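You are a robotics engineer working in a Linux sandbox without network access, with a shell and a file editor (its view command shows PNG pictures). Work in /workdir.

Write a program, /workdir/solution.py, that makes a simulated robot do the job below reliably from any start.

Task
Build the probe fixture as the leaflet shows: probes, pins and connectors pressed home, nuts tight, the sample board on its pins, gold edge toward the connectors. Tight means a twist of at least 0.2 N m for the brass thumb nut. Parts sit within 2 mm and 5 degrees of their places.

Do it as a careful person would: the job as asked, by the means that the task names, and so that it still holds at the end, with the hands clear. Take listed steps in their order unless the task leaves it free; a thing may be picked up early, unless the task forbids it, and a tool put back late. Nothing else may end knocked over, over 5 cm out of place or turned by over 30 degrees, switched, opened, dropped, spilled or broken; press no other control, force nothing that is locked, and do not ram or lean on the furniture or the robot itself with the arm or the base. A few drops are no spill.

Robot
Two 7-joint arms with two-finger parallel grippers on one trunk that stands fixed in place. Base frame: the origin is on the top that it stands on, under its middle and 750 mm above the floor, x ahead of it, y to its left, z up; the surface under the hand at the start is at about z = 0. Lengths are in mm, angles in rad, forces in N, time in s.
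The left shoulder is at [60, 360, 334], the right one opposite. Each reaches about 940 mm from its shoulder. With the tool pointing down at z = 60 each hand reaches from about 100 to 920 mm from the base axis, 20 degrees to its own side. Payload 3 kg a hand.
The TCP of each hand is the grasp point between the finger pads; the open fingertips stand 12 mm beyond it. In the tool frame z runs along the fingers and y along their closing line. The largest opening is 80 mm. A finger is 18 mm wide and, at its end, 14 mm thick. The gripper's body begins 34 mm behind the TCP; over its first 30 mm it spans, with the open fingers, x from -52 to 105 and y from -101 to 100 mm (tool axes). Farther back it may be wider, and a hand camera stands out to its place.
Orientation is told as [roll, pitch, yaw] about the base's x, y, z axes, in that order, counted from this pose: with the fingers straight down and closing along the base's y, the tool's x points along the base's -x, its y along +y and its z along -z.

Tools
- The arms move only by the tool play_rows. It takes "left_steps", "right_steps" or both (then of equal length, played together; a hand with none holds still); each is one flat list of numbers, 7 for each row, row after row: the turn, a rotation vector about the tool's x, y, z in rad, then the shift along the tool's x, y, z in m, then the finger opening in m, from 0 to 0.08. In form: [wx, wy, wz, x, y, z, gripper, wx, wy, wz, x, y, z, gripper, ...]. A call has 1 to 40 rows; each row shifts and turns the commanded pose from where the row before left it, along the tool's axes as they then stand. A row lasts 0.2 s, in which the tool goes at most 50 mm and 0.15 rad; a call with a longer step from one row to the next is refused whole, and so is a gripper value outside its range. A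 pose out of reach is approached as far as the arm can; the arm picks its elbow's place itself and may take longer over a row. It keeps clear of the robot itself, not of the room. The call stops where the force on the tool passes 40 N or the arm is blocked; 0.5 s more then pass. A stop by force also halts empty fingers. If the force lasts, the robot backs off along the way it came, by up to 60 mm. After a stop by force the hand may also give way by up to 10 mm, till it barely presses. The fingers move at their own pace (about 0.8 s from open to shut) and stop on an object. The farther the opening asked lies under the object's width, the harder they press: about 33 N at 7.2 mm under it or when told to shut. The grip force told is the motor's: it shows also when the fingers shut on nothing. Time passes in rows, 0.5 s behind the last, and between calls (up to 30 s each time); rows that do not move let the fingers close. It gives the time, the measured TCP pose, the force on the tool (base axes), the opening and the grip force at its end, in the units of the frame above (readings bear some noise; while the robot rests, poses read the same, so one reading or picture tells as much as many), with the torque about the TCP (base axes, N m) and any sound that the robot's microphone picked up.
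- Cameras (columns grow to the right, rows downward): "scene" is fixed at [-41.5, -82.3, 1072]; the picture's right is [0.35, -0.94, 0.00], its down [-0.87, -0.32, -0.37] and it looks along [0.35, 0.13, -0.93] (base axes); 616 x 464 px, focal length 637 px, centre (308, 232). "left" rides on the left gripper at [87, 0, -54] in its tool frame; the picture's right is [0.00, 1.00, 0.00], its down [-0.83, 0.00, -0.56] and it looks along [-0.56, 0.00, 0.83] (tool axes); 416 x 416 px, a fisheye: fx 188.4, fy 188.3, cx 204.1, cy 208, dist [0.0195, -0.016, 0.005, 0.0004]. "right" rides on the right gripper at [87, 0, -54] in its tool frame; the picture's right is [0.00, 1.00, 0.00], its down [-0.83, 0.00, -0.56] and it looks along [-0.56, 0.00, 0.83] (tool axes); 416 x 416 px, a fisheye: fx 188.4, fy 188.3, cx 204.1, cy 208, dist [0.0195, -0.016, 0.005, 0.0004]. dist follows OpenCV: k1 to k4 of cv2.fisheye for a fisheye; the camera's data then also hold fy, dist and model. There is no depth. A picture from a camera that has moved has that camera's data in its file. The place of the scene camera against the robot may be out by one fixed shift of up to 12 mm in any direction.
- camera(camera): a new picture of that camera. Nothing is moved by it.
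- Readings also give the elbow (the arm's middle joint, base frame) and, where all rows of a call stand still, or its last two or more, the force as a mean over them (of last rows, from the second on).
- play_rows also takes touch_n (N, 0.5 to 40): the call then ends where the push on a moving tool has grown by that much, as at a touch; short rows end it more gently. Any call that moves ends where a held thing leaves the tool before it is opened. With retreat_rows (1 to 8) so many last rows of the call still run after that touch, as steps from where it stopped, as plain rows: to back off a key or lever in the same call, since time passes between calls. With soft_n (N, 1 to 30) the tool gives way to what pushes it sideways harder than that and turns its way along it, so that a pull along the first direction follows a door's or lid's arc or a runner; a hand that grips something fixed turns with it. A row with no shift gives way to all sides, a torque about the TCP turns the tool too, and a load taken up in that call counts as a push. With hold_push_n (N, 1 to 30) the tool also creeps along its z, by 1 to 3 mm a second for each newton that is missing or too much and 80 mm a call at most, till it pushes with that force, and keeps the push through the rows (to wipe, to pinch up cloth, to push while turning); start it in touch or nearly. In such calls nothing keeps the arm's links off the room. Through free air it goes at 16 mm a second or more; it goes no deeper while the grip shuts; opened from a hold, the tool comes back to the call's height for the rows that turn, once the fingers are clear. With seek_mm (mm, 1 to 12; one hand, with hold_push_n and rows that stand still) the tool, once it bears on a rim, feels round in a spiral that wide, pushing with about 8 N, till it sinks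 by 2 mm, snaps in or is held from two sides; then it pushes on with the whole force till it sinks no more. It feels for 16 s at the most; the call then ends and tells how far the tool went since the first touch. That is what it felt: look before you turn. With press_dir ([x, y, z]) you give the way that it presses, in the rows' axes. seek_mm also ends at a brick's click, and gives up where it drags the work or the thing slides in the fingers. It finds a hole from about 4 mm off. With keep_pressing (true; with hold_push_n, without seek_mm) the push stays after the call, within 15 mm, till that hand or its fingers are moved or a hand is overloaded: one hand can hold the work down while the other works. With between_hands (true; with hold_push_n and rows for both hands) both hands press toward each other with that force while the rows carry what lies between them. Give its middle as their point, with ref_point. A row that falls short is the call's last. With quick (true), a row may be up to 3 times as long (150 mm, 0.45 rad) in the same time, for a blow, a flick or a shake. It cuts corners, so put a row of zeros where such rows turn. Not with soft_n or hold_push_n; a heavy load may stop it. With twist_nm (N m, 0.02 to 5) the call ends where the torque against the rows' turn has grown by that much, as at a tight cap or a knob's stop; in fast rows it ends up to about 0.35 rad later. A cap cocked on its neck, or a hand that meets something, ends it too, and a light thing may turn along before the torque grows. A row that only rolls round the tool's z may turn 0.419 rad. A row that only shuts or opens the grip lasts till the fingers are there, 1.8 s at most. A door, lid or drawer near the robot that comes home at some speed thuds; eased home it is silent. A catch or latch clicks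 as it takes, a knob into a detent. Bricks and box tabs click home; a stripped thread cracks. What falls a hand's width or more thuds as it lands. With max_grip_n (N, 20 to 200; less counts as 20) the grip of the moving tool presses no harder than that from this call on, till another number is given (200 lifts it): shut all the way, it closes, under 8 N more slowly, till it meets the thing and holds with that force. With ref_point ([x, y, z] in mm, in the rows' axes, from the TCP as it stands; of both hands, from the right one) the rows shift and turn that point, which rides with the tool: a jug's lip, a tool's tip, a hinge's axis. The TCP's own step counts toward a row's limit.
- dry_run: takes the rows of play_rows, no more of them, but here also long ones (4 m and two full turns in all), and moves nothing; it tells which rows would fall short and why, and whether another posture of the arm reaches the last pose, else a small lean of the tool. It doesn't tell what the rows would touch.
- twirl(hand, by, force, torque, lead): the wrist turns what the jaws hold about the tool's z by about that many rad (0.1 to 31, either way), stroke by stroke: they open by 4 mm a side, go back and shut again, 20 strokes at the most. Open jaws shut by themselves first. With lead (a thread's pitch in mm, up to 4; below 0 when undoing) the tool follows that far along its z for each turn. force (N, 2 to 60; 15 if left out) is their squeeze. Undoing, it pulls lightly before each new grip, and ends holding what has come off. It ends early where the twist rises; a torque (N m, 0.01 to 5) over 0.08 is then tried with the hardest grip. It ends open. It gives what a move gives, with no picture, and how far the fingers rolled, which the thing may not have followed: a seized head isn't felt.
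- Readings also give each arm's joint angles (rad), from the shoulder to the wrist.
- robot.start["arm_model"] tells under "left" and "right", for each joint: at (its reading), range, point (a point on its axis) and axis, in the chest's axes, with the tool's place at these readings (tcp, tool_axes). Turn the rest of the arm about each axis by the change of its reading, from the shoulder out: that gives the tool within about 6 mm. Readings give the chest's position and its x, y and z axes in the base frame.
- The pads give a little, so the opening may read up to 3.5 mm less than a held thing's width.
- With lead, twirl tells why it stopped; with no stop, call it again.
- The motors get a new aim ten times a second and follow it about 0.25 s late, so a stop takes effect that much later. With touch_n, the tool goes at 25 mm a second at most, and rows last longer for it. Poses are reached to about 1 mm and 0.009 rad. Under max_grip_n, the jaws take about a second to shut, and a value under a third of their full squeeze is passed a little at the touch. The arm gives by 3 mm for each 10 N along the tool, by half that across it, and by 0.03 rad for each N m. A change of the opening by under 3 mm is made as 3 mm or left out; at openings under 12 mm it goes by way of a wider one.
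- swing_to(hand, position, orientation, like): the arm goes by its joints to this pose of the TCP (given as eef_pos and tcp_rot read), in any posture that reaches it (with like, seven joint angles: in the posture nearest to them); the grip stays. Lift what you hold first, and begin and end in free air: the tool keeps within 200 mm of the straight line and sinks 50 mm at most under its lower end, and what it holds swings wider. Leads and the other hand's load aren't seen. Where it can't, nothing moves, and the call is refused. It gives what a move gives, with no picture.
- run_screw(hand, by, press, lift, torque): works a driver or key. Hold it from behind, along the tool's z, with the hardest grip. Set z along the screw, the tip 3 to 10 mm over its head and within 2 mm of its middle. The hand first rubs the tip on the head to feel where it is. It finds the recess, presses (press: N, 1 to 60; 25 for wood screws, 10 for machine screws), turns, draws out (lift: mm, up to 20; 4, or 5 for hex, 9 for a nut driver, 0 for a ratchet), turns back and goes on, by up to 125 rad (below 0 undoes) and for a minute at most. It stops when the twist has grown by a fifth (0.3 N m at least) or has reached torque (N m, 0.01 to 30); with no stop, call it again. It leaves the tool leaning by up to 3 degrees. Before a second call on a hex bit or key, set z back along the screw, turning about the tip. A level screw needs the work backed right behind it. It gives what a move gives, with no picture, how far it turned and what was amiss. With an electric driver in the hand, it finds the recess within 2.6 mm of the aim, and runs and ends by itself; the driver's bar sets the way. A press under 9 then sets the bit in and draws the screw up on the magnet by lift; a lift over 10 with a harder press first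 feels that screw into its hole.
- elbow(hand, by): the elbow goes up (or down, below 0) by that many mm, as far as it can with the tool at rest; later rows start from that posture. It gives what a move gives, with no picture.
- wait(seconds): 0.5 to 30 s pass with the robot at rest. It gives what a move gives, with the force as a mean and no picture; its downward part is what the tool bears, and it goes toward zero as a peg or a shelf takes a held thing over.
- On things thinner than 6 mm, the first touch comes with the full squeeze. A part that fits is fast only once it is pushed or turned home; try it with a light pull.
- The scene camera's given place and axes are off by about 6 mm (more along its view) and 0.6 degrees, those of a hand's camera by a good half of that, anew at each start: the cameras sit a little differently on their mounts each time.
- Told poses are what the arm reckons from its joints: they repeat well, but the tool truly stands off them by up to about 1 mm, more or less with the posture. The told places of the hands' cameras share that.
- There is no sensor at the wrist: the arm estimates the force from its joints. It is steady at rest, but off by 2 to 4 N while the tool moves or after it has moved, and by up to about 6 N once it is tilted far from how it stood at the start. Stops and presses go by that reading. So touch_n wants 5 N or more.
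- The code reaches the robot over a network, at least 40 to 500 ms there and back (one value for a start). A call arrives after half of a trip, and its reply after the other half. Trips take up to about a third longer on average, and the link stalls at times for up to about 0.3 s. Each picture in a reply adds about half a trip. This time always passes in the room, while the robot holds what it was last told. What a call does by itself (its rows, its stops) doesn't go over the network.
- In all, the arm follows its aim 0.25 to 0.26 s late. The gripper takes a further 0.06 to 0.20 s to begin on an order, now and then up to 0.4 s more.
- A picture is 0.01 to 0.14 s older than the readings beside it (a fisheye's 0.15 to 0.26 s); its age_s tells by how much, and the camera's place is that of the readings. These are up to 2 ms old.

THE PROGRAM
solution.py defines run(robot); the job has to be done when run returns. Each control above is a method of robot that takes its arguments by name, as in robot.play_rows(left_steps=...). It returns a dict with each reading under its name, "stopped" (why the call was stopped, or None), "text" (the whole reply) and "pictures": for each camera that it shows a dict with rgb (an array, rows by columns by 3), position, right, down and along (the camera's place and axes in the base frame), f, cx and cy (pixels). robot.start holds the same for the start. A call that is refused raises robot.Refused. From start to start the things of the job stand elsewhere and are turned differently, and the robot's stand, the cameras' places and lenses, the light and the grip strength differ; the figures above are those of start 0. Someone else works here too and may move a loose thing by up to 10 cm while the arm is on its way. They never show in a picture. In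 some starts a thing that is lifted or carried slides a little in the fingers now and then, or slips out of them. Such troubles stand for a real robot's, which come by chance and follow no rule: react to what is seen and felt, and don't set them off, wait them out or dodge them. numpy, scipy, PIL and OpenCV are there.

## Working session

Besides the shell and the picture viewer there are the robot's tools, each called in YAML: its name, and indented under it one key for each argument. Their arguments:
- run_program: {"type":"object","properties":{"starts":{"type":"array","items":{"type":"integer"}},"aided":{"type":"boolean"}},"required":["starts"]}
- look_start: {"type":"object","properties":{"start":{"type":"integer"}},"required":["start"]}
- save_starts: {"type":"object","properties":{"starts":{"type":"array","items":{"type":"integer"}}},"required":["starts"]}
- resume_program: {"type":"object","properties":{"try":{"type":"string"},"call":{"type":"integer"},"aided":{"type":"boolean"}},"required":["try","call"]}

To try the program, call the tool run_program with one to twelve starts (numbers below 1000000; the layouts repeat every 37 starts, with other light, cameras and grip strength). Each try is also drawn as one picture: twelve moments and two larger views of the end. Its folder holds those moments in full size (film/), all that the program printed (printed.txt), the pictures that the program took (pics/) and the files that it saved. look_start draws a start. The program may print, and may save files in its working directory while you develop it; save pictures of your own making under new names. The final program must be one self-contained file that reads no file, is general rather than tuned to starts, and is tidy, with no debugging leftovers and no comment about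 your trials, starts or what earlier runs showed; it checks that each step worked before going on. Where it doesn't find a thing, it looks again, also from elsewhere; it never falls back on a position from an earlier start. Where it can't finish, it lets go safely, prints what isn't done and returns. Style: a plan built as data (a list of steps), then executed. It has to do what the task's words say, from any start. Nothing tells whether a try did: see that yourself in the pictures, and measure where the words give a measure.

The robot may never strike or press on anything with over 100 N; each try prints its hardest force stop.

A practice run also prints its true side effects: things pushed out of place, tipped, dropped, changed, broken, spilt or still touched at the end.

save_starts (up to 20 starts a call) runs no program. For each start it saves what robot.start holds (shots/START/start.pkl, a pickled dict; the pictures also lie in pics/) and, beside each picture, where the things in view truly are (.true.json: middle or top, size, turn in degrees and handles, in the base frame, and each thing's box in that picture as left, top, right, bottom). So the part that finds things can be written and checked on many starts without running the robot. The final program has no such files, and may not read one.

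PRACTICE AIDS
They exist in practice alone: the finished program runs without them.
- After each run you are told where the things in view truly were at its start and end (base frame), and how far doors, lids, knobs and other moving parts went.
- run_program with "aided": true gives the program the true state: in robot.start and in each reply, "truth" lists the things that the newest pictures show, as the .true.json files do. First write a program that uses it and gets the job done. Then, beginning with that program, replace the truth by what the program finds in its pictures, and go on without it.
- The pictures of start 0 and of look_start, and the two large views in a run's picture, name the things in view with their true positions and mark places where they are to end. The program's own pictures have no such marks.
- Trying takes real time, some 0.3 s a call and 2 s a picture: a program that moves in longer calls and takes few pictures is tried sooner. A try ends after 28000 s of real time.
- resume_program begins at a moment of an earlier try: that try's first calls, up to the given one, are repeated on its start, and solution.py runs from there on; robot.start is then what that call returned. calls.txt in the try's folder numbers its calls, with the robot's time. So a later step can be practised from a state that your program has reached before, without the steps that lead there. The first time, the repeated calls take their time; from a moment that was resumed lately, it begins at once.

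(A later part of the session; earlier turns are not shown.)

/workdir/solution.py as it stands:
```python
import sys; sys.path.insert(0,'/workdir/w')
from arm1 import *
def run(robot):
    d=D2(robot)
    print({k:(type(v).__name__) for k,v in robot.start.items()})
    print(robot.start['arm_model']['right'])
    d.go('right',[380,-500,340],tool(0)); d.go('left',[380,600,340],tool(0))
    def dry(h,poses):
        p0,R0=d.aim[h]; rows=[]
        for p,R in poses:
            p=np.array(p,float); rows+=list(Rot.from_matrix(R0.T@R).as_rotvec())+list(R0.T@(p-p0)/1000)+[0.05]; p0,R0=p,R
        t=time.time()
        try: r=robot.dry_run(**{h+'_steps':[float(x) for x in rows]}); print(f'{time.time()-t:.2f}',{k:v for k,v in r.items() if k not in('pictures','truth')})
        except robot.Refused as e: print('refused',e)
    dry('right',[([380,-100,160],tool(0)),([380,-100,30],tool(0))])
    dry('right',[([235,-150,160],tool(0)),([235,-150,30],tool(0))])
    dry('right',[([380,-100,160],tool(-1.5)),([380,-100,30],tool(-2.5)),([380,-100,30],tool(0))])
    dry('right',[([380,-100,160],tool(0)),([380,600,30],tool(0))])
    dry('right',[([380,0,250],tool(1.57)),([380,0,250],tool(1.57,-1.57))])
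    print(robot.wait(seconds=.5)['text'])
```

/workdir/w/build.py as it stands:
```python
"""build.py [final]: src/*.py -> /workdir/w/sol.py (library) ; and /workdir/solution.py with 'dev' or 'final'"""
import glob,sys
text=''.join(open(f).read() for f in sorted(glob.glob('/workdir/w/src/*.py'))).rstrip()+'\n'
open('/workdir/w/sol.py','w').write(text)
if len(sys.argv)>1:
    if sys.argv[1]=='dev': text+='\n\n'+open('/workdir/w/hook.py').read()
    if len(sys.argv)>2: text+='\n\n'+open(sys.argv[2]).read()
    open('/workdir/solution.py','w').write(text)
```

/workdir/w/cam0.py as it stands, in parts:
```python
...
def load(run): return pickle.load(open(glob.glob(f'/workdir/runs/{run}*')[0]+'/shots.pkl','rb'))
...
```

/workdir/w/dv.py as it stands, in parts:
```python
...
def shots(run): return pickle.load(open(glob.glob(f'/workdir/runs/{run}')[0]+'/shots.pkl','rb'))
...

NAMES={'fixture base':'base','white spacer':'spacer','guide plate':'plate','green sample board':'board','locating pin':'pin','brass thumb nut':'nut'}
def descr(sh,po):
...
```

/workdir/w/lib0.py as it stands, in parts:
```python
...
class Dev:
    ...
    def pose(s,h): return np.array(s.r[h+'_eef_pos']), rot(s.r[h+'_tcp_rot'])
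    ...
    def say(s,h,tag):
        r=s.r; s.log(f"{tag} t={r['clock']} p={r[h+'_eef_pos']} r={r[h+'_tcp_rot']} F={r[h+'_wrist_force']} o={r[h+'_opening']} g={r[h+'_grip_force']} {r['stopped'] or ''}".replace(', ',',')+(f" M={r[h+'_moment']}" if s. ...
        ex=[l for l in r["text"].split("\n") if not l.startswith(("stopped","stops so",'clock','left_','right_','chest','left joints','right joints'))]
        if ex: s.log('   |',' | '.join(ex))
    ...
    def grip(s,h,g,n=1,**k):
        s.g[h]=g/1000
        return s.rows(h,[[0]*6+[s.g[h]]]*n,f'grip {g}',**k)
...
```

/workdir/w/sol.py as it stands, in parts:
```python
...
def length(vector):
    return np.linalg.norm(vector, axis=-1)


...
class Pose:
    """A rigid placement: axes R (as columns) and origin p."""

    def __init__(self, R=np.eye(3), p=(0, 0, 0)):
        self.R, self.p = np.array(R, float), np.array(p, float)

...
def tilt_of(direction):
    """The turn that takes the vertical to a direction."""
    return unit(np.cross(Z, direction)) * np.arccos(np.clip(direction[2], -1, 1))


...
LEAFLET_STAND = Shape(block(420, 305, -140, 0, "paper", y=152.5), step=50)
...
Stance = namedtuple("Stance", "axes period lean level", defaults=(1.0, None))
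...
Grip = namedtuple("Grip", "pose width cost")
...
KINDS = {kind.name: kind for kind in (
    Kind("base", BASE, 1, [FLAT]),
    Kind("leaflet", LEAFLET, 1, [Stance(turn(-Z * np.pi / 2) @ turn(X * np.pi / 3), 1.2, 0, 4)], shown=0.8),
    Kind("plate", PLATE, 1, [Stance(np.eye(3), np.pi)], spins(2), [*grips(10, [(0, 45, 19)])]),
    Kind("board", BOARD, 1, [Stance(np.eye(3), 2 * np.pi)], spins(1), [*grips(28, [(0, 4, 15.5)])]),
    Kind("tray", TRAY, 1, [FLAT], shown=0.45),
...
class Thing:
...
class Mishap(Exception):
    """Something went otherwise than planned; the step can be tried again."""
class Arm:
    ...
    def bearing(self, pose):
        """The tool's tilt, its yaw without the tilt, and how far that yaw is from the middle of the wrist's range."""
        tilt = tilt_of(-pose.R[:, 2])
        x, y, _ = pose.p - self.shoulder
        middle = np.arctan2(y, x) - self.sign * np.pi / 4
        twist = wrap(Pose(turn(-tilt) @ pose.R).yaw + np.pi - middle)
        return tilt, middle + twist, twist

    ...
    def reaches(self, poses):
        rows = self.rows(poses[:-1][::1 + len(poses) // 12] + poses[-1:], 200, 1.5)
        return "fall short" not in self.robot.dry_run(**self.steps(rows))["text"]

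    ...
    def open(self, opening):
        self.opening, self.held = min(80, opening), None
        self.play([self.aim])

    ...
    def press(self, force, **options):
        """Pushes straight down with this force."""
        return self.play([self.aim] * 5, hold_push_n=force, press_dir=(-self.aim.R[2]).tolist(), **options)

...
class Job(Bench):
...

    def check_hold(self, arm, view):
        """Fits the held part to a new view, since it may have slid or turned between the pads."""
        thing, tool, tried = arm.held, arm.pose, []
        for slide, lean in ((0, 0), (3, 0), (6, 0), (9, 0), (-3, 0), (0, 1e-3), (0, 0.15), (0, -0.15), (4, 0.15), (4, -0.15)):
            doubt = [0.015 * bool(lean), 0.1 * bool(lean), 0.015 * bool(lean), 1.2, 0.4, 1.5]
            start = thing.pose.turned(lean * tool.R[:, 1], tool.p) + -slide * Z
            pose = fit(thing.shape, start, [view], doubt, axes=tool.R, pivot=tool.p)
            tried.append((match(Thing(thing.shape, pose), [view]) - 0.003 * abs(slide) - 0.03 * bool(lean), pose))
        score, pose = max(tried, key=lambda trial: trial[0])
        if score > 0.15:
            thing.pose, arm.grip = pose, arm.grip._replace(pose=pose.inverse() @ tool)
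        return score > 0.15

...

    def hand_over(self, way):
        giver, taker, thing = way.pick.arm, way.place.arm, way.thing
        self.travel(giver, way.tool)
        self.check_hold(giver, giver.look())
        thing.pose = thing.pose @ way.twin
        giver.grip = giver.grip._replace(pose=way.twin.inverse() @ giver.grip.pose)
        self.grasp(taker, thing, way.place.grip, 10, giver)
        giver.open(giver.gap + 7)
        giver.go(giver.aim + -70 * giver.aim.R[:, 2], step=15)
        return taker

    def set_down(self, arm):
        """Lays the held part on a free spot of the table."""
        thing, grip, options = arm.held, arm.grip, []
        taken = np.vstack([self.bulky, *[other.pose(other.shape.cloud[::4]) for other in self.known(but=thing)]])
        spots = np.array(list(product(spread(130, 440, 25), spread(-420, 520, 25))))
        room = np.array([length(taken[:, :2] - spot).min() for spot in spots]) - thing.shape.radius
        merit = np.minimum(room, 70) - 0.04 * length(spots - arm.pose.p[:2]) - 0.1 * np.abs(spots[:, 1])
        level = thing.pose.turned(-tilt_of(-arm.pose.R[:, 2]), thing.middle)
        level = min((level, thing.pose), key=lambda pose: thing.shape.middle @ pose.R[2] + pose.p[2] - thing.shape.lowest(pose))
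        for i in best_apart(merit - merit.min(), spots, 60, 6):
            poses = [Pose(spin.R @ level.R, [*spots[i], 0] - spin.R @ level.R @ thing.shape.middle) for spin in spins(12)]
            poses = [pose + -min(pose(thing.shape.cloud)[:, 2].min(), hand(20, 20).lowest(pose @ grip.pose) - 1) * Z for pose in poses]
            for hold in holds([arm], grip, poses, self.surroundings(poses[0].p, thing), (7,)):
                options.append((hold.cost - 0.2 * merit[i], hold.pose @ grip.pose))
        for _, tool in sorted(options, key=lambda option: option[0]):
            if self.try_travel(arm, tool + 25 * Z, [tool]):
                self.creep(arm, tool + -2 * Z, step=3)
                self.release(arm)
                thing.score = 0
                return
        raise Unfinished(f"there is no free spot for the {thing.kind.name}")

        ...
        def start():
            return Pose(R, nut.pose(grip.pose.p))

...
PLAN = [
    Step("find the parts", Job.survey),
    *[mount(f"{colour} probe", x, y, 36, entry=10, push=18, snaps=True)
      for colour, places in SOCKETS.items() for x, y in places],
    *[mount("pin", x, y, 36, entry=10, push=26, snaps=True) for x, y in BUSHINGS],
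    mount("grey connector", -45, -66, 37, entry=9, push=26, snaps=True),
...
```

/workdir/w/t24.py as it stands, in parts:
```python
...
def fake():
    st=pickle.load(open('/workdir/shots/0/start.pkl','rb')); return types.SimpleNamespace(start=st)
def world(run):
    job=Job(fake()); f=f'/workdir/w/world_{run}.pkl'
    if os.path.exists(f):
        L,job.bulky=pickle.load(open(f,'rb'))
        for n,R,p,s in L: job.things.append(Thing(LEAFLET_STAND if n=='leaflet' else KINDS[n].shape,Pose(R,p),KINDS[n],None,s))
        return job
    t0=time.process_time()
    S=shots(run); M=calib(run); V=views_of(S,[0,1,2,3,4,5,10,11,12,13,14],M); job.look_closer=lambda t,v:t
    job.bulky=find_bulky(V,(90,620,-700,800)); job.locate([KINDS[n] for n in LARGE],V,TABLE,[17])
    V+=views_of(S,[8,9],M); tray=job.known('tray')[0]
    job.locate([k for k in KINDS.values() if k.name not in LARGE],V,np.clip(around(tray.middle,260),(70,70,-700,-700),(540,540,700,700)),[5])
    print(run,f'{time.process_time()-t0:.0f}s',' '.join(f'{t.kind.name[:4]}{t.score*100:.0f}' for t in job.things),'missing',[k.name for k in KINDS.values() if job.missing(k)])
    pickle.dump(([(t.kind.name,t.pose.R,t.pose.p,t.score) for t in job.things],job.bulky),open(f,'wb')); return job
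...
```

```bash
cd /workdir/w; export PYTHONPATH=/workdir/w; python3 /tmp/e1.py && python3 build.py && export OMP_NUM_THREADS=1 && (timeout 500 python3 t24.py 1 2 3 6 8 9 > o1.txt & timeout 500 python3 t24.py 12 17 20 24 26 28 > o2.txt; wait; cat o1.txt o2.txt); python3 - <<'EOF'
import pickle
S=pickle.load(open('/workdir/runs/014_start9/shots.pkl','rb'))
print(S[0].keys()); print(S[0]['truth'][:3]); print({k:(v if k!='rgb' else v.shape) for k,v in S[0]['pic'].items()})
EOF
cat ../runs/015*/calls.txt | head
```

```text
dict_keys(['cam', 'pic', 'tag', 'read', 'truth'])
[{'name': 'fixture base', 'centre': [315.0, 115.0, 40.0], 'size': [230.0, 170.0, 79.0], 'yaw': -90.0, 'tilt': 0, 'foot_top_z': [0.0, 79.0]}, {'name': 'white spacer', 'centre': [416.0, -41.0, 22.0], 'size': [17.0, 17.0, 29.0], 'yaw': -18.0, 'tilt': 0, 'foot_top_z': [7.0, 36.0]}, {'name': 'white spacer', 'centre': [362.0, -53.0, 22.0], 'size': [17.0, 17.0, 29.0], 'yaw': 13.0, 'tilt': 0, 'foot_top_z': [7.0, 36.0]}]
{'position': array([380.6, 315.7, 305.3]), 'right': array([1.0e+00, 4.0e-04, 1.1e-03]), 'down': array([-0.001 , -0.0743,  0.9972]), 'along': array([ 5.000e-04, -9.972e-01, -7.430e-02]), 'f': 188.4, 'cx': 204.1, 'cy': 208.0, 'fy': 188.3, 'dist': array([ 0.0195, -0.016 ,  0.005 ,  0.0004]), 'model': 'fisheye', 'age_s': 0.182, 'rgb': (416, 416, 3)}
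1 1.7 s play_rows
2 4.9 s play_rows
3 5.2 s dry_run
4 5.5 s dry_run
5 5.8 s dry_run
6 6.1 s dry_run
7 6.4 s dry_run
8 7.7 s waitTraceback (most recent call last):
  File "/workdir/w/t24.py", line 1, in <module>
    from dv import *
  File "/workdir/w/dv.py", line 2, in <module>
    from sol import *
  File "/workdir/w/sol.py", line 12, in <module>
    import cv2
ModuleNotFoundError: No module named 'cv2'
Traceback (most recent call last):
  File "/workdir/w/t24.py", line 1, in <module>
    from dv import *
  File "/workdir/w/dv.py", line 2, in <module>
    from sol import *
  File "/workdir/w/sol.py", line 12, in <module>
    import cv2
ModuleNotFoundError: No module named 'cv2'
```

```bash
cd /workdir/w; echo $PYTHONPATH; export OMP_NUM_THREADS=1 && (timeout 500 python3 t24.py 1 2 3 6 8 9 > o1.txt & timeout 500 python3 t24.py 12 17 20 24 26 28 > o2.txt; wait; cat o1.txt o2.txt)
```

```text
   plate 7.3 0.1s (213.2,491.2,25.0) tilt 8 yaw 11 | l c1.6 g2.9 w10 t37 z39 | l c2.8 g2.9 w10 t45 z85 | 
   board 9.0 0.2s (294.4,348.2,28.2) tilt 0 yaw -3 | r c2.3 g3.3 w28 t45 z39 | r c3.4 g3.3 w28 t45 z103 | 
013_start1 r1 l1 l1 r1 r1 r3 l1 l0 r1 r2 r1 r0 l0 r1 l7 r1 l1 r1 r1 r9 7s
   grey connector 12.6 4.3s (405.4,4.5,14.5) tilt 90 yaw -109 | l c2.0 g2.2 w44 t0 z21 | r c0.5 g0.4 w13 t0 z65 | (array([-68.,  15.,   0.]), array([-214.]))
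   board 10.2 0.2s (298.5,359.1,28.1) tilt 0 yaw 3 | r c9.0 g0.9 w28 t0 z40 | r c0.3 g0.9 w28 t0 z105 | 
013_start2 r1 l1 l1 r1 r1 l3 l1 l0 l13 r1 r1 r0 l0 r1 l6 r1 r1 r1 r1 r10 11s
   spacer 7.1 17.5s (467.6,-116.5,10.2) tilt 90 yaw 0 | l c0.2 g1.8 w17 t0 z14 | r c0.1 g0.5 w17 t0 z65 | (array([-45.,  -0.,   0.]), array([-90.]))
013_start3 l1 l1 l1 r1 l1 l3 l0 l1 r2 r1 r1 r0 r0 l7 r3 l1 r1 r1 l1 r2 24s
   spacer 9.4 17.6s (395.9,-155.6,9.4) tilt 90 yaw 94 | r c2.1 g2.2 w17 t0 z16 | l c0.1 g0.5 w17 t0 z65 | (array([45.,  0., -0.]), array([90.]))
   board 7.8 0.1s (334.8,403.4,28.4) tilt 0 yaw 0 | l c5.6 g0.4 w28 t0 z38 | l c1.7 g0.4 w28 t0 z101 | 
013_start6 r1 r1 r1 r1 r1 r3 l0 r0 l2 r1 r0 r0 r0 r9 l2 l1 r1 r1 r1 l8 24s
   plate 11.4 0.2s (409.1,569.2,23.7) tilt 10 yaw -2 | l c10.4 g0.0 w10 t10 z25 | l c1.0 g0.0 w10 t0 z83 | 
   board 11.1 0.2s (331.9,408.2,28.0) tilt 0 yaw -2 | l c9.4 g0.9 w28 t0 z40 | l c0.7 g0.9 w28 t0 z104 | 
013_start8 r1 r1 r1 r1 r1 r3 r1 l0 r1 r1 r0 r0 r0 r0 l11 r1 r1 r1 r1 l11 6s
   grey connector 16.6 4.2s (369.2,-175.3,14.0) tilt 90 yaw -78 | l c6.7 g1.6 w44 t0 z21 | r c0.5 g0.4 w13 t0 z65 | (array([-68.,  15.,   0.]), array([-214.]))
   green connector 37.9 3.1s (450.2,-202.6,14.6) tilt 90 yaw 32 | r c19.7 g3.1 w34 t30 z21 | RELAY | 
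   spacer 8.6 18.3s (386.3,-245.4,9.9) tilt 90 yaw -86 | l c1.7 g1.8 w17 t0 z14 | r c0.2 g0.5 w17 t0 z65 | (array([-45.,  -0.,   0.]), array([-90.]))
013_start9 r1 l1 l1 l1 l1 l3 l0 l0 l17 r38 r1 r1 l1 l9 l1 r1 l1 r1 r2 r6 34s
   spacer 9.1 15.3s (440.3,-258.0,9.5) tilt 90 yaw -84 | l c1.0 g3.0 w17 t15 z16 | r c0.2 g0.0 w17 t0 z62 | (array([-53.,  -0.,   0.]), array([-90.]))
013_start12 l1 l1 l1 l1 l1 l3 l0 l0 l2 l1 r0 r0 r0 l9 r3 l1 r1 l1 r1 r3 22s
   spacer 4.1 9.8s (130.2,-160.1,14.9) tilt 0 yaw -1 | l c1.1 g1.6 w17 t30 z27 | l c1.4 g1.6 w17 t30 z62 | 
   spacer 9.3 13.2s (459.2,-206.3,10.2) tilt 90 yaw -63 | l c1.9 g2.2 w17 t0 z17 | r c0.2 g0.5 w17 t0 z66 | (array([-45.,  -0.,   0.]), array([-90.]))
013_start17 r1 r1 r1 r1 r1 r3 r1 r2 r1 r1 r0 r0 l4 l9 l6 r1 r1 r1 r1 r5 30s
   grey connector 14.7 3.2s (458.9,-16.1,8.7) tilt 97 yaw 88 | l c6.6 g2.3 w44 t8 z15 | r c0.5 g0.4 w13 t0 z65 | (array([-53.,  -0.,   0.]), array([-90.]))
   green connector 13.0 3.7s (432.5,-172.0,14.1) tilt 90 yaw 55 | l c3.1 g1.6 w34 t0 z21 | r c0.5 g0.4 w13 t0 z65 | (array([-68.,  15.,   0.]), array([-214.]))
   spacer 8.5 14.9s (464.6,-92.2,14.8) tilt 97 yaw 180 | l c2.6 g3.9 w17 t38 z20 | l c1.9 g3.9 w17 t45 z54 | 
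   plate 10.5 0.1s (276.0,518.0,26.8) tilt 0 yaw -2 | l c6.4 g2.1 w10 t30 z40 | l c2.1 g2.1 w10 t30 z86 | 
013_start20 r1 l1 l1 r1 r1 l3 l1 l0 l15 l13 r0 r0 l1 l8 l11 r1 r1 r1 r1 r4 28s
   nut 7.8 5.2s (455.4,-213.5,12.9) tilt 49 yaw -0 | r c1.0 g2.9 w25 t4 z22 | r c3.9 g2.9 w25 t45 z87 | 
013_start24 r1 l1 l1 l1 r2 l3 l2 l0 r2 r1 r1 l0 l0 r0 r2 r1 l1 l1 r8 r1 12s
   red probe 3.3 4.7s (243.2,-409.6,32.0) tilt 0 yaw -90 | l c1.2 g1.5 w11 t15 z39 | l c0.6 g1.5 w11 t15 z65 | 
   red probe 4.2 4.6s (288.9,-410.0,31.6) tilt 0 yaw -93 | l c2.0 g1.5 w11 t15 z38 | l c0.6 g1.5 w11 t15 z65 | 
   pin 4.1 6.3s (289.1,-459.8,36.8) tilt 0 yaw -92 | r c1.7 g0.8 w12 t15 z45 | r c1.7 g0.8 w12 t15 z72 | 
   nut 3.4 9.7s (335.0,-460.3,15.1) tilt 0 yaw -7 | r c2.4 g0.5 w25 t0 z26 | r c0.5 g0.5 w25 t0 z88 | 
   nut 3.6 6.6s (335.3,-360.0,15.3) tilt 0 yaw -9 | l c0.8 g1.3 w25 t15 z27 | l c1.5 g1.3 w25 t15 z88 | 
013_start26 l1 l3 l4 l1 l1 l4 r4 r5 l2 r2 l1 r1 r1 r3 r2 l1 r3 l4 r4 l1 48s
   nut 10.7 16.1s (430.4,-3.2,15.0) tilt 0 yaw 3 | r c7.9 g1.3 w25 t15 z26 | r c1.5 g1.3 w25 t15 z88 | 
013_start28 r1 l1 r1 r1 r1 r3 r1 l0 r1 r1 r0 r0 l0 r1 l2 r1 r1 l2 r11 r2 24s
```

```bash
cd /workdir/w; cat > hook.py <<'EOF'
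# ================= development hook (not part of the final program)
import pickle as _pk, time as _tm, sys as _sys, os as _os, traceback as _tb
_LOG=open('log.txt','w'); _ST={'n':0,'truth':None,'clock':0,'shots':0,'cpu':_tm.process_time()}
RESUME=None
def log(*a): print(*a,file=_LOG,flush=True)
def _f(v,k=1): return '('+','.join(f'{x:.{k}f}' for x in v)+')'
def _d(t,po=None):
    po=po or t.pose; sh=t.shape; c=po((sh.cloud.min(0)+sh.cloud.max(0))/2)
    return f"{_f(c)} t{np.degrees(np.arccos(np.clip(po.R[2,2],-1,1))):.1f} y{np.degrees(po.yaw):.1f}"
_NM={'fixture base':'base','white spacer':'spacer','guide plate':'plate','green sample board':'board','locating pin':'pin','brass thumb nut':'nut'}
def _tr(t):
    T=[u for u in _ST['truth'] or [] if t.kind and _NM.get(u['name'],u['name'])==t.kind.name]
    if not T: return ''
    u=min(T,key=lambda u:length(np.array(u['centre'])-t.middle))
    return f" TRUE {_f(u['centre'],0)} t{u['tilt']} y{u['yaw']:.0f}"
class _Proxy:
    def __init__(s,robot): s._r=robot; s.start=robot.start; s.Refused=robot.Refused
    def __getattr__(s,name):
        f=getattr(s._r,name)
        def call(**kw):
            cpu=_tm.process_time()-_ST['cpu']
            try: r=f(**kw)
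            except s.Refused as e: log('  REFUSED',name,e); raise
            _ST['cpu']=_tm.process_time(); _ST['n']+=1; _ST['clock']=r.get('clock',_ST['clock'])
            head=f"  #{_ST['n']} {_ST['clock']:.0f}s"+(f" cpu{cpu:.0f}" if cpu>1.5 else '')
            if name=='camera': _ST['truth']=r.get('truth'); log(head,'camera',kw['camera'],'shot',_ST['shots'])
            elif name=='dry_run':
                if 'fall short' in r['text']: log(head,'dry',r['text'][:300].replace('\n',' '))
            else:
                side='left' if 'left_steps' in kw or kw.get('hand')=='left' else 'right'; g=lambda k:r[side+'_'+k]
                opts={k:v for k,v in kw.items() if not k.endswith('_steps') and k!='press_dir'}
                extra=[l for l in r['text'].split('\n') if 'heard' in l or 'reach' in l or 'since' in l]
                log(head,side[0],name if name!='play_rows' else f"{len(kw[side+'_steps'])//7}r",opts or '',_f(g('eef_pos')),_f(g('tcp_rot'),2),'F',_f(g('wrist_force'),0),f"Mz{g('moment')[2]:.2f} o{g('opening')} g{g('grip_force'):.0f} q7 {g('joint angles')[6]:.2f} q3 {g('joint angles')[2]:.2f}",('STOP '+r['stopped'][:60]) if r['stopped'] else '',*[e[:200] for e in extra])
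            return r
        return call
def _wrap(cls,name,before=None,after=None):
    old=getattr(cls,name)
    def new(self,*a,**k):
        if before: before(self,*a,**k)
        r=old(self,*a,**k)
        if after: after(self,r,*a,**k)
        return r
    setattr(cls,name,new)
def _shot(arm,r):
    _os.makedirs('shots',exist_ok=True); job=_ST['job']
    _pk.dump(dict(side=arm.side,pic=r[0],pose=(r[1].R,r[1].p),gap=r[2],truth=_ST['truth'],n=_ST['n'],state=_state(job,False)),open(f"shots/{_ST['shots']}.pkl",'wb')); _ST['shots']+=1
_wrap(Arm,'shoot',after=_shot)
_P=lambda p:None if p is None else (p.R,p.p)
_U=lambda p:None if p is None else Pose(*p)
def _state(job,bulky=True):
    return dict(things=[(t.kind.name,_P(t.pose),t.stance and tuple(t.stance),t.score,_P(t.seat)) for t in job.things],bulky=job.bulky if bulky else None,
      arms=[dict(aim=_P(a.aim),pose=_P(a.pose),gap=a.gap,opening=a.opening,mount=_P(a.mount),white=a.white,held=job.things.index(a.held) if a.held else None,grip=a.grip and (_P(a.grip.pose),*a.grip[1:]),shunned=[_P(p) for p in a.shunned],shoulder=a.shoulder) for a in job.arms],n=_ST['n'])
def _restore(job,S):
    job.things=[Thing(LEAFLET_STAND if n=='leaflet' else KINDS[n].shape,_U(p),KINDS[n],st and Stance(*st),sc,_U(se)) for n,p,st,sc,se in S['things']]
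    if S['bulky'] is not None: job.bulky=S['bulky']
    for a,d in zip(job.arms,S['arms']):
        a.aim,a.pose,a.gap,a.opening,a.mount,a.white=_U(d['aim']),_U(d['pose']),d['gap'],d['opening'],_U(d['mount']),d['white']
        a.held=None if d['held'] is None else job.things[d['held']]; a.grip=d['grip'] and Grip(_U(d['grip'][0]),*d['grip'][1:]); a.shunned=[_U(p) for p in d['shunned']]
def _do(job,step):
    _ST['job']=job; k=_ALL.index(step); _os.makedirs('states',exist_ok=True); _pk.dump(_state(job),open(f'states/{k}.pkl','wb'))
    log(f"== STEP {k} {step.name} after call {_ST['n']} at {_ST['clock']:.0f}s")
_ALL=list(PLAN)
_wrap(Job,'do',before=_do)
def _hd(h):
    tool=h.pose@h.grip.pose; tilt,yaw,tw=h.arm.bearing(tool)
    return f"{h.arm.side[0]} c{h.cost:.1f} g{h.grip.cost:.1f} w{h.grip.width} t{np.degrees(length(tilt)):.0f} z{tool.p[2]:.0f} play{h.play}"
_wrap(Job,'choose',after=lambda job,w,*a:log(f"WAY {w.cost:.1f} {w.thing.kind.name} {_d(w.thing)} | {_hd(w.pick)} | {_hd(w.place) if w.place else 'RELAY'} {'HANDOVER' if w.tool else ''}"))
_wrap(Job,'note',after=lambda job,r,t:log(f"NOTE {t.kind.name} {t.score:.2f} {_d(t)}{_tr(t)}"))
_wrap(Job,'check_hold',after=lambda job,r,arm,view:log(f"HOLD {r} {_d(arm.held)}{_tr(arm.held)} tcp in part {_f(arm.grip.pose.p)} lean {_f(np.degrees(tilt_of(-arm.grip.pose.R[:,2]))[:2])} best {_ST.get('best',0):.2f}") or _ST.update(best=0))
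for _n in ('hunt','set_down','hand_over','look_closer','tighten'): _wrap(Job,_n,before=lambda job,*a,_n=_n,**k:log('DO',_n))
_match=match
def match(thing,views,others=()):
    s=_match(thing,views,others); fr=_sys._getframe(1); who=fr.f_code.co_name
    if who in('<genexpr>','<listcomp>'): who=fr.f_back.f_code.co_name
    if who=='check_hold': _ST['best']=max(_ST.get('best',0),s)
    elif who!='settle': log(f"   {who}: {thing.kind.name if thing.kind else ''} {s:.2f} {_d(thing)}{_tr(thing)}")
    return s
_mi=Mishap.__init__
def _mishap(self,*a): log('MISHAP',*a); _mi(self,*a)
Mishap.__init__=_mishap
_run=run
def run(robot):
    global PLAN
    robot=_Proxy(robot)
    if RESUME:
        S=_pk.load(open(f'/workdir/runs/{RESUME[0]}/states/{RESUME[1]}.pkl','rb')); PLAN=_ALL[RESUME[1]:RESUME[2]]; _ST['n']=S['n']
        robot.start={**_pk.load(open('/workdir/shots/0/start.pkl','rb')),**robot.start}
        _wrap(Job,'__init__',after=lambda job,r,*a:_restore(job,S))
    try: _run(robot)
    except Exception: log(_tb.format_exc()); raise
    log(f"END at {_ST['clock']:.0f}s, {_ST['n']} calls, {_ST['shots']} shots, cpu {_tm.process_time():.0f}")
EOF
python3 build.py dev; cd ..; python3 -c "import solution"; rm -f log.txt
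```

```text
(no output)
```

run_program:
  starts: [0]
  aided: true

```text
start 0: the program ran to its end; ended at 470 s after 235 calls; force stops 0; side effects: none; picture: runs/016_start0/film.png
truly, at the start (base frame, mm): fixture base middle [316.0, 130.0, 40.0], turned -172.0 degrees; white spacer middle [412.0, -135.0, 22.0], turned 73.0 degrees; white spacer middle [377.0, -108.0, 22.0], turned -92.0 degrees; white spacer middle [375.0, -158.0, 22.0], turned -92.0 degrees; white spacer middle [398.0, -227.0, 22.0], turned -39.0 degrees; guide plate middle [403.0, 441.0, 25.0], turned -176.0 degrees; green sample board middle [332.0, 311.0, 28.0], turned 6.0 degrees; red probe middle [237.0, -153.0, 32.0], turned -92.0 degrees; blue probe middle [240.0, -53.0, 32.0], turned -92.0 degrees; red probe middle [283.0, -155.0, 32.0], turned -92.0 degrees; blue probe middle [239.0, -103.0, 32.0], turned -92.0 degrees; blue probe middle [285.0, -105.0, 32.0], turned -92.0 degrees; red probe middle [286.0, -55.0, 32.0], turned -92.0 degrees; locating pin middle [235.0, -203.0, 38.0], turned -92.0 degrees; locating pin middle [281.0, -205.0, 38.0], turned -92.0 degrees; grey connector middle [423.0, -89.0, 25.0], turned -92.0 degrees
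truly, at the end (base frame, mm): fixture base middle [316.0, 130.0, 40.0], turned -172.0 degrees; white spacer middle [412.0, -135.0, 22.0], turned 72.0 degrees; white spacer middle [377.0, -108.0, 22.0], turned -92.0 degrees; white spacer middle [375.0, -158.0, 22.0], turned -92.0 degrees; white spacer middle [398.0, -227.0, 22.0], turned -39.0 degrees; guide plate middle [403.0, 441.0, 25.0], turned -176.0 degrees; green sample board middle [332.0, 311.0, 28.0], turned 6.0 degrees; red probe middle [293.0, 89.0, 59.0], turned -97.0 degrees; blue probe middle [141.0, -12.0, 23.0], turned -62.0 degrees; red probe middle [344.0, 131.0, 59.0], turned -39.0 degrees; blue probe middle [239.0, -103.0, 32.0], turned -92.0 degrees; blue probe middle [285.0, -105.0, 32.0], turned -92.0 degrees; red probe middle [289.0, 123.0, 59.0], turned 8.0 degrees; locating pin middle [235.0, -203.0, 38.0], turned -92.0 degrees; locating pin middle [281.0, -205.0, 38.0], turned -92.0 degrees; grey connector middle [423.0, -89.0, 25.0], turned -92.0 degrees
put the red probe at (-28, 3): the red probe didn't go home.
put the red probe at (-28, 3): the red probe didn't go home.
put the blue probe at (0, 3): the right arm doesn't reach the place in that posture.
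put the blue probe at (0, 3): the right arm doesn't reach the place in that posture.
put the blue probe at (0, 3): the right arm doesn't reach the place in that posture.
put the blue probe at (0, 3): the right arm doesn't reach the place in that posture.
put the blue probe at (0, 3): the right arm doesn't reach the place in that posture.
put the blue probe at (0, 3): the right arm doesn't reach the place in that posture.
put the blue probe at (0, 3): the right arm doesn't reach the place in that posture.
put the blue probe at (0, 3): the right arm doesn't reach the place in that posture.
Stopped, because it failed again and again. Not done: put the blue probe at (0, 3); put the blue probe at (-28, 37); put the blue probe at (0, 37); put the pin at (-56, 20); put the pin at (56, 20); put the grey connector at (-45, -66); put the green connector at (45, -66); put the spacer at (-86, -18); put the spacer at (86, 58); put the spacer at (86, -18); put the spacer at (-86, 58); put the plate at (0, 20); put the nut at (-86, -18); tighten the nut at (-86, -18); put the nut at (86, 58); tighten the nut at (86, 58); put the nut at (86, -18); tighten the nut at (86, -18); put the nut at (-86, 58); tighten the nut at (-86, 58); put the board at (0, 20).
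```

```bash
cd /workdir/runs/016_start0; cut -c1-230 log.txt | head -150
```

```text
== STEP 0 find the parts after call 0 at 0s
  #1 3s r 12r  (380.2,-600.2,339.8) (0.00,0.00,-0.00) F (1,1,2) Mz-0.21 o79.9 g0 q7 -0.52 q3 -0.28 
  #2 7s l 17r  (380.0,600.3,340.2) (0.00,0.00,0.00) F (2,-1,-1) Mz-0.10 o79.9 g0 q7 -0.44 q3 -0.46 
  #4 10s r 10r  (314.8,-509.7,159.9) (0.00,0.20,0.00) F (2,-1,2) Mz-0.05 o79.9 g0 q7 -0.32 q3 -0.19 
  #5 10s camera right shot 0
  #7 14s r 9r  (405.2,-399.6,160.2) (0.00,0.20,0.00) F (-0,-0,2) Mz-0.21 o79.9 g0 q7 -0.09 q3 -0.01 
  #8 14s camera right shot 1
  #10 17s r 9r  (315.4,-290.5,159.7) (0.00,0.20,0.00) F (1,-1,1) Mz-0.25 o79.9 g0 q7 0.12 q3 0.16 
  #11 17s camera right shot 2
  #13 21s r 9r  (405.9,-179.7,159.7) (-0.00,0.20,-0.01) F (2,0,2) Mz-0.17 o79.9 g0 q7 0.34 q3 0.28 
  #14 21s camera right shot 3
  #16 24s r 9r  (315.2,-70.4,160.2) (-0.00,0.20,-0.01) F (2,-1,2) Mz-0.18 o79.9 g0 q7 0.59 q3 0.46 
  #17 24s camera right shot 4
  #19 28s r 9r  (405.1,40.0,159.9) (-0.00,0.20,-0.01) F (2,0,3) Mz-0.10 o79.9 g0 q7 0.80 q3 0.44 
  #20 28s camera right shot 5
  #22 31s r 9r  (314.8,149.5,159.6) (-0.00,0.20,0.00) F (2,0,2) Mz-0.20 o79.9 g0 q7 1.06 q3 0.49 
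  #23 31s camera right shot 6
  #24 38s r 26r  (380.4,-600.4,340.3) (0.00,0.00,0.00) F (2,0,1) Mz-0.16 o79.9 g0 q7 -0.46 q3 -0.42 
  #26 41s l 10r  (315.0,590.5,160.3) (0.00,0.20,0.00) F (0,0,-1) Mz-0.03 o79.9 g0 q7 -0.42 q3 -0.52 
  #27 41s camera left shot 7
  #29 44s l 9r  (405.7,479.6,160.2) (0.00,0.20,0.00) F (-1,2,-1) Mz0.05 o79.9 g0 q7 -0.20 q3 -0.33 
  #30 44s camera left shot 8
  #32 48s l 9r  (315.4,370.7,159.6) (0.00,0.20,0.00) F (-0,2,-0) Mz-0.06 o79.9 g0 q7 0.07 q3 -0.20 
  #33 48s camera left shot 9
  #35 51s l 9r  (405.0,259.7,159.7) (0.00,0.20,0.00) F (-1,0,-0) Mz-0.02 o79.9 g0 q7 0.22 q3 -0.07 
  #36 51s camera left shot 10
  #38 55s l 9r  (314.7,150.7,160.3) (0.00,0.20,0.00) F (-1,1,-1) Mz-0.03 o79.9 g0 q7 0.47 q3 0.13 
  #39 55s camera left shot 11
NOTE base 0.58 (316.8,129.3,38.9) t0.0 y-172.1 TRUE (316,130,40) t0 y-172
NOTE leaflet 0.70 (629.8,124.9,102.5) t60.0 y-96.5
NOTE plate 0.69 (403.1,440.5,26.5) t8.5 y4.5 TRUE (403,441,25) t9 y-176
NOTE board 0.57 (333.0,310.4,27.8) t0.0 y5.8 TRUE (332,311,28) t0 y6
NOTE tray 0.55 (330.3,-132.2,11.0) t0.0 y-92.0
  #41 76s l 27r  (333.4,-82.8,105.3) (0.00,0.00,-2.61) F (-1,-0,-2) Mz-0.03 o79.9 g0 q7 -1.50 q3 0.21 
  #42 76s camera left shot 12
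  #44 80s l 11r  (412.2,-81.0,105.6) (0.00,-0.00,-3.14) F (1,0,-0) Mz0.00 o79.9 g0 q7 -2.12 q3 0.25 
  #45 80s camera left shot 13
  #47 83s l 10r  (408.3,-190.4,106.3) (0.00,-0.00,-3.14) F (-1,-1,-0) Mz0.02 o79.9 g0 q7 -2.00 q3 0.25 
  #48 83s camera left shot 14
  #50 87s l 11r  (329.3,-182.8,105.4) (0.00,0.01,2.62) F (-0,0,-3) Mz-0.04 o79.9 g0 q7 -2.36 q3 0.35 
  #51 87s camera left shot 15
NOTE red probe 0.43 (287.0,-55.1,32.1) t0.0 y-91.6 TRUE (286,-55,32) t0 y-92
NOTE red probe 0.50 (237.6,-154.0,31.7) t0.0 y-90.1 TRUE (237,-153,32) t0 y-92
NOTE red probe 0.46 (283.0,-155.2,31.8) t0.0 y-88.5 TRUE (283,-155,32) t0 y-92
NOTE blue probe 0.45 (241.1,-53.9,31.7) t0.0 y-92.1 TRUE (240,-53,32) t0 y-92
NOTE blue probe 0.41 (238.7,-103.5,31.8) t0.0 y-93.0 TRUE (239,-103,32) t0 y-92
NOTE blue probe 0.43 (284.5,-105.1,32.0) t0.0 y-94.4 TRUE (285,-105,32) t0 y-92
NOTE pin 0.39 (235.8,-203.9,37.3) t0.0 y-89.8 TRUE (235,-203,38) t0 y-92
NOTE pin 0.40 (281.9,-205.3,37.3) t0.0 y-89.0 TRUE (281,-205,38) t0 y-92
NOTE grey connector 0.40 (422.5,-89.3,25.5) t0.0 y-91.4 TRUE (423,-89,25) t0 y-92
NOTE nut 0.71 (327.2,-206.9,15.9) t0.0 y25.8
NOTE nut 0.68 (328.8,-156.6,15.4) t0.0 y-0.7
NOTE nut 0.67 (332.6,-56.9,16.0) t0.0 y-6.5
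NOTE nut 0.58 (330.2,-106.6,15.3) t0.0 y-8.4
NOTE spacer 0.45 (397.5,-227.7,22.6) t0.0 y-12.5 TRUE (398,-227,22) t0 y-39
NOTE green connector 0.53 (440.3,-202.9,22.0) t0.0 y13.3
DO look_closer
  #53 104s l 14r  (370.8,-134.9,103.5) (0.00,0.35,3.14) F (1,-0,-1) Mz-0.04 o79.9 g0 q7 -1.46 q3 0.05 
  #54 104s camera left shot 16
  #56 111s l 29r  (420.8,-139.3,112.6) (-0.00,0.00,-0.52) F (0,-0,-0) Mz-0.02 o79.9 g0 q7 0.37 q3 -0.09 
  #57 111s camera left shot 17
NOTE spacer 0.43 (411.0,-135.0,22.3) t0.0 y2.8 TRUE (412,-135,22) t0 y73
== STEP 1 put the red probe at (-28, 3) after call 57 at 111s
WAY 1.3 red probe (287.0,-55.1,32.1) t0.0 y-91.6 | l c0.7 g0.0 w11 t0 z34 play13 | l c0.6 g0.0 w11 t0 z60 play7 
  #59 119s l 23r  (287.3,-54.4,89.0) (0.00,0.00,-2.64) F (-0,0,-1) Mz-0.04 o23.5 g0 q7 -1.51 q3 0.14 
  #60 119s camera left shot 18
   grasp: red probe 0.64 (286.1,-54.7,32.1) t0.1 y28.2 TRUE (286,-55,32) t0 y-92
  #61 121s l 2r  (285.9,-54.6,66.9) (0.00,0.00,-2.65) F (-0,-0,-1) Mz-0.06 o23.5 g0 q7 -1.49 q3 0.13 
  #62 123s l 5r {'touch_n': 6} (286.0,-54.4,34.1) (0.00,0.00,-2.65) F (0,0,-1) Mz0.04 o23.5 g0 q7 -1.46 q3 0.10 
  #63 124s l 1r  (286.0,-54.4,34.1) (0.00,0.00,-2.65) F (0,0,-1) Mz0.03 o9.9 g33 q7 -1.46 q3 0.10 
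  #64 126s l 4r  (285.7,-54.9,64.5) (0.00,0.00,-2.65) F (0,-1,-2) Mz0.03 o9.9 g33 q7 -1.48 q3 0.14 
  #66 130s l 16r  (345.3,129.9,159.9) (-0.01,0.00,-1.43) F (-1,1,-0) Mz0.05 o9.9 g32 q7 -0.78 q3 0.08 
  #67 130s camera left shot 19
HOLD True (345.2,129.5,158.7) t0.3 y98.0 TRUE (346,130,158) t0 y-22 tcp in part (0.3,-0.2,23.7) lean (-0.0,0.0) best 0.40
   check_base: base 0.56 (315.6,130.0,39.6) t0.0 y-171.8 TRUE (316,130,40) t0 y-172
  #68 133s l 4r  (343.5,131.3,78.3) (-0.01,0.00,-1.43) F (-0,1,-0) Mz-0.11 o9.9 g33 q7 -0.74 q3 0.08 
  #69 133s camera left shot 20
HOLD True (343.4,131.1,76.5) t4.9 y98.0 TRUE (344,131,76) t0 y-22 tcp in part (0.0,-0.2,24.3) lean (-0.0,-4.9) best 0.47
   check_base: base 0.56 (315.9,129.6,39.8) t0.0 y-171.8 TRUE (316,130,40) t0 y-172
  #70 135s l 2r  (344.3,130.1,73.7) (-0.00,0.09,-1.43) F (-0,1,1) Mz-0.02 o9.9 g33 q7 -0.57 q3 0.02 
  #71 136s l 5r {'touch_n': 6} (343.6,131.2,70.9) (-0.00,0.09,-1.42) F (0,0,-1) Mz0.02 o9.9 g33 q7 -0.57 q3 0.02 STOP stopped in row 3 (left hand): the force on the tool changed 
  #72 144s l 5r {'hold_push_n': 18, 'seek_mm': 3} (344.5,127.4,65.7) (0.00,0.09,-1.43) F (1,-1,-1) Mz-0.05 o9.5 g33 q7 -0.55 q3 0.02 STOP stopped in row 5 (left hand): it sank and bears again, or is the left tool went since the fi
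  #73 146s l 3r  (344.1,127.3,75.3) (0.00,0.09,-1.43) F (-1,0,-2) Mz-0.06 o9.9 g34 q7 -0.56 q3 0.04 
  #74 147s l 2r  (344.6,130.5,79.3) (0.00,0.09,-1.43) F (0,0,-2) Mz-0.03 o9.9 g33 q7 -0.58 q3 0.04 
  #75 147s camera left shot 21
HOLD True (344.4,130.1,78.4) t0.1 y98.2 TRUE (345,130,79) t10 y-11 tcp in part (0.4,-0.2,23.4) lean (-0.0,-4.9) best 0.41
   check_base: base 0.58 (315.7,129.4,39.9) t0.0 y-171.9 TRUE (316,130,40) t0 y-172
  #76 149s l 2r  (343.3,131.1,72.5) (0.00,0.09,-1.43) F (0,0,-0) Mz0.00 o9.9 g33 q7 -0.56 q3 0.03 
  #77 150s l 5r {'touch_n': 6} (343.7,131.5,69.5) (0.00,0.09,-1.43) F (-0,0,-1) Mz-0.05 o9.9 g33 q7 -0.56 q3 0.03 STOP stopped in row 3 (left hand): the force on the tool changed 
  #78 159s l 5r {'hold_push_n': 18, 'seek_mm': 4} (339.1,131.5,58.7) (0.01,0.08,-1.43) F (0,-2,-1) Mz0.06 o9.9 g33 q7 -0.52 q3 0.02 STOP stopped in row 5 (left hand): it sank and bears again, or is the left tool went since the fir
  #79 160s l 4r  (339.2,131.9,75.1) (0.01,0.08,-1.43) F (-0,-2,-1) Mz0.00 o9.9 g33 q7 -0.55 q3 0.04 
  #80 161s l 2r  (343.3,130.3,78.3) (0.00,0.09,-1.43) F (-0,0,-2) Mz-0.04 o9.9 g33 q7 -0.56 q3 0.04 
  #81 161s camera left shot 22
HOLD True (343.1,129.6,78.5) t0.3 y98.3 TRUE (344,130,79) t17 y-7 tcp in part (0.7,-0.3,22.3) lean (-0.0,-4.9) best 0.35
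   check_base: base 0.59 (315.8,129.3,39.7) t0.0 y-171.9 TRUE (316,130,40) t0 y-172
  #82 163s l 2r  (344.1,131.5,71.6) (0.00,0.09,-1.43) F (-1,0,-1) Mz-0.01 o9.9 g33 q7 -0.55 q3 0.04 
  #83 165s l 5r {'touch_n': 6} (344.5,130.8,66.6) (0.00,0.09,-1.43) F (-0,1,-2) Mz-0.03 o9.9 g32 q7 -0.54 q3 0.03 STOP stopped in row 3 (left hand): the force on the tool changed 
  #84 168s l 5r {'hold_push_n': 18, 'seek_mm': 6} (344.4,132.8,59.2) (-0.01,0.09,-1.43) F (-0,0,-1) Mz-0.02 o9.9 g33 q7 -0.55 q3 0.04 STOP stopped in row 5 (left hand): it sank and bears again, or is the left tool went since the f
  #85 170s l 3r  (344.0,132.8,72.6) (-0.01,0.09,-1.43) F (-1,0,-2) Mz-0.16 o9.9 g33 q7 -0.57 q3 0.06 
DO set_down
  #87 174s l 17r  (142.6,-11.6,47.0) (-0.01,0.09,-2.48) F (-1,0,-2) Mz0.00 o9.9 g33 q7 -0.67 q3 0.26 
  #88 177s l 10r {'touch_n': 6} (142.7,-11.6,20.5) (-0.01,0.09,-2.48) F (-0,-0,1) Mz0.00 o9.9 g33 q7 -0.59 q3 0.13 STOP stopped in row 10 (left hand): the force on the tool changed
  #89 178s l 1r  (142.7,-11.5,20.5) (-0.01,0.09,-2.48) F (0,-0,0) Mz-0.02 o18.0 g0 q7 -0.59 q3 0.13 
  #90 180s l 4r  (142.8,-11.6,70.3) (-0.01,0.09,-2.48) F (0,-0,-0) Mz0.04 o18.0 g0 q7 -0.77 q3 0.31 
MISHAP the red probe didn't go home
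DO hunt
  #92 183s l 9r  (133.2,-16.9,110.3) (0.00,0.00,-2.62) F (0,0,-0) Mz0.01 o79.6 g0 q7 -1.23 q3 0.39 
  #93 183s camera left shot 23
  #95 188s l 19r  (147.2,-20.7,109.8) (0.00,0.00,-1.04) F (1,1,-1) Mz0.02 o79.6 g0 q7 0.34 q3 0.59 
  #96 188s camera left shot 24
NOTE red probe 0.49 (127.7,-22.5,6.3) t90.0 y37.5 TRUE (128,-23,5) t90 y-52
WAY 0.8 red probe (237.6,-154.0,31.7) t0.0 y-90.1 | l c0.3 g0.4 w11 t0 z36 play13 | l c0.1 g0.4 w11 t0 z63 play7 
  #98 193s l 11r  (238.2,-154.2,90.6) (0.00,0.00,-1.04) F (0,-0,-0) Mz-0.01 o23.8 g0 q7 0.41 q3 0.39 
  #99 193s camera left shot 25
   grasp: red probe 0.52 (236.2,-153.6,31.7) t0.1 y-60.2 TRUE (237,-153,32) t0 y-92
  #100 195s l 2r  (236.2,-153.4,69.1) (0.00,0.00,-1.05) F (-0,-1,0) Mz0.04 o23.8 g0 q7 0.43 q3 0.36 
  #101 197s l 5r {'touch_n': 6} (235.7,-154.0,36.6) (0.00,0.00,-1.05) F (2,1,-1) Mz0.06 o23.8 g0 q7 0.47 q3 0.31 
  #102 199s l 1r  (236.2,-153.9,36.7) (0.00,0.00,-1.05) F (1,1,-1) Mz0.01 o9.9 g33 q7 0.46 q3 0.31 
  #103 201s l 5r  (236.4,-153.5,66.3) (0.00,0.00,-1.05) F (1,1,-1) Mz-0.07 o9.9 g33 q7 0.43 q3 0.35 
  #105 204s l 14r  (343.2,130.5,159.5) (-0.00,0.00,-1.42) F (-1,-2,-1) Mz0.10 o9.9 g33 q7 -0.81 q3 0.24 
  #106 204s camera left shot 26
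HOLD True (343.2,130.4,154.7) t4.0 y-81.5 TRUE (343,131,155) t0 y-113 tcp in part (0.3,0.0,27.3) lean (-0.1,4.1) best 0.44
   check_base: base 0.54 (315.6,129.8,39.6) t0.0 y-171.9 TRUE (316,130,40) t0 y-172
  #107 207s l 4r  (343.3,131.0,81.7) (-0.01,0.06,-1.43) F (-1,-0,-0) Mz-0.03 o9.9 g33 q7 -0.58 q3 0.26 
  #108 207s camera left shot 27
HOLD True (343.2,131.3,77.1) t0.4 y-81.9 TRUE (343,132,77) t4 y-114 tcp in part (0.4,0.0,27.1) lean (-0.1,4.1) best 0.41
   check_base: base 0.59 (315.7,129.5,39.8) t0.0 y-171.9 TRUE (316,130,40) t0 y-172
  #109 209s l 2r  (343.8,130.0,76.6) (-0.01,0.07,-1.43) F (0,-0,-1) Mz0.05 o9.9 g33 q7 -0.56 q3 0.25 
  #110 210s l 5r {'touch_n': 6} (343.7,130.1,73.2) (-0.01,0.07,-1.43) F (0,0,-1) Mz0.03 o9.9 g33 q7 -0.55 q3 0.24 STOP stopped in row 3 (left hand): the force on the tool changed 
  #111 218s l 5r {'hold_push_n': 18, 'seek_mm': 3} (344.4,128.0,66.2) (0.01,0.07,-1.44) F (0,-0,1) Mz0.00 o9.9 g33 q7 -0.48 q3 0.21 STOP stopped in row 5 (left hand): it sank and bears again, or is the left tool went since the fir
  #112 219s l 3r  (343.8,128.3,78.0) (0.01,0.07,-1.44) F (-0,-1,-2) Mz-0.06 o9.9 g33 q7 -0.53 q3 0.24 
  #113 220s l 2r  (343.2,130.1,82.2) (0.00,0.07,-1.43) F (-1,-1,-2) Mz-0.09 o9.9 g34 q7 -0.55 q3 0.25 
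  #114 220s camera left shot 28
HOLD True (343.1,130.1,78.2) t0.3 y-81.9 TRUE (344,131,80) t5 y-111 tcp in part (0.0,0.1,26.5) lean (-0.1,4.1) best 0.35
   check_base: base 0.58 (315.4,129.6,39.8) t0.0 y-171.9 TRUE (316,130,40) t0 y-172
  #115 222s l 2r  (343.4,130.8,75.8) (0.00,0.07,-1.43) F (-1,-1,-2) Mz-0.12 o9.9 g33 q7 -0.53 q3 0.24 
  #116 224s l 5r {'touch_n': 6} (343.7,130.4,71.2) (0.00,0.07,-1.43) F (-2,-0,-1) Mz-0.08 o9.9 g32 q7 -0.52 q3 0.23 STOP stopped in row 3 (left hand): the force on the tool changed 
  #117 234s l 5r {'hold_push_n': 18, 'seek_mm': 4} (344.5,127.6,64.7) (0.00,0.07,-1.43) F (1,0,-0) Mz-0.01 o9.9 g33 q7 -0.49 q3 0.22 STOP stopped in row 5 (left hand): it sank and bears again, or is the left tool went since the fi
  #118 235s l 3r  (344.4,127.7,77.2) (0.00,0.07,-1.43) F (-1,0,-3) Mz-0.09 o9.9 g33 q7 -0.54 q3 0.26 
  #119 237s l 2r  (343.2,130.7,81.6) (0.00,0.07,-1.43) F (-1,-0,-1) Mz-0.12 o9.9 g33 q7 -0.56 q3 0.26 
  #120 237s camera left shot 29
HOLD True (343.0,131.0,80.4) t0.2 y-81.9 TRUE (343,131,81) t7 y-99 tcp in part (0.4,0.2,23.7) lean (-0.1,4.1) best 0.47
   check_base: base 0.59 (315.5,129.5,39.8) t0.0 y-171.9 TRUE (316,130,40) t0 y-172
  #121 238s l 2r  (343.5,130.7,73.2) (0.00,0.07,-1.43) F (-1,-1,1) Mz0.00 o9.9 g33 q7 -0.53 q3 0.25 
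  #122 240s l 5r {'touch_n': 6} (344.3,129.7,69.1) (0.00,0.07,-1.43) F (-1,-2,0) Mz-0.02 o9.9 g33 q7 -0.51 q3 0.24 STOP stopped in row 3 (left hand): the force on the tool changed 
  #123 251s l 5r {'hold_push_n': 18, 'seek_mm': 6} (344.4,126.4,64.3) (0.01,0.09,-1.43) F (0,-1,0) Mz-0.01 o9.9 g33 q7 -0.43 q3 0.20 STOP stopped in row 5 (left hand): it sank and bears again, or is the left tool went since the fi
  #124 252s l 3r  (344.6,126.0,74.9) (0.01,0.09,-1.43) F (-1,0,-2) Mz-0.01 o9.9 g33 q7 -0.47 q3 0.23 
DO set_down
  #126 256s l 16r  (141.5,-110.8,47.6) (0.02,0.09,-1.95) F (0,0,-2) Mz0.01 o9.9 g33 q7 -0.11 q3 0.45 
  #127 260s l 10r {'touch_n': 6} (141.8,-111.3,22.1) (0.02,0.09,-1.95) F (-0,-2,-0) Mz0.03 o9.9 g33 q7 -0.07 q3 0.39 STOP stopped in row 10 (left hand): the force on the tool changed
```

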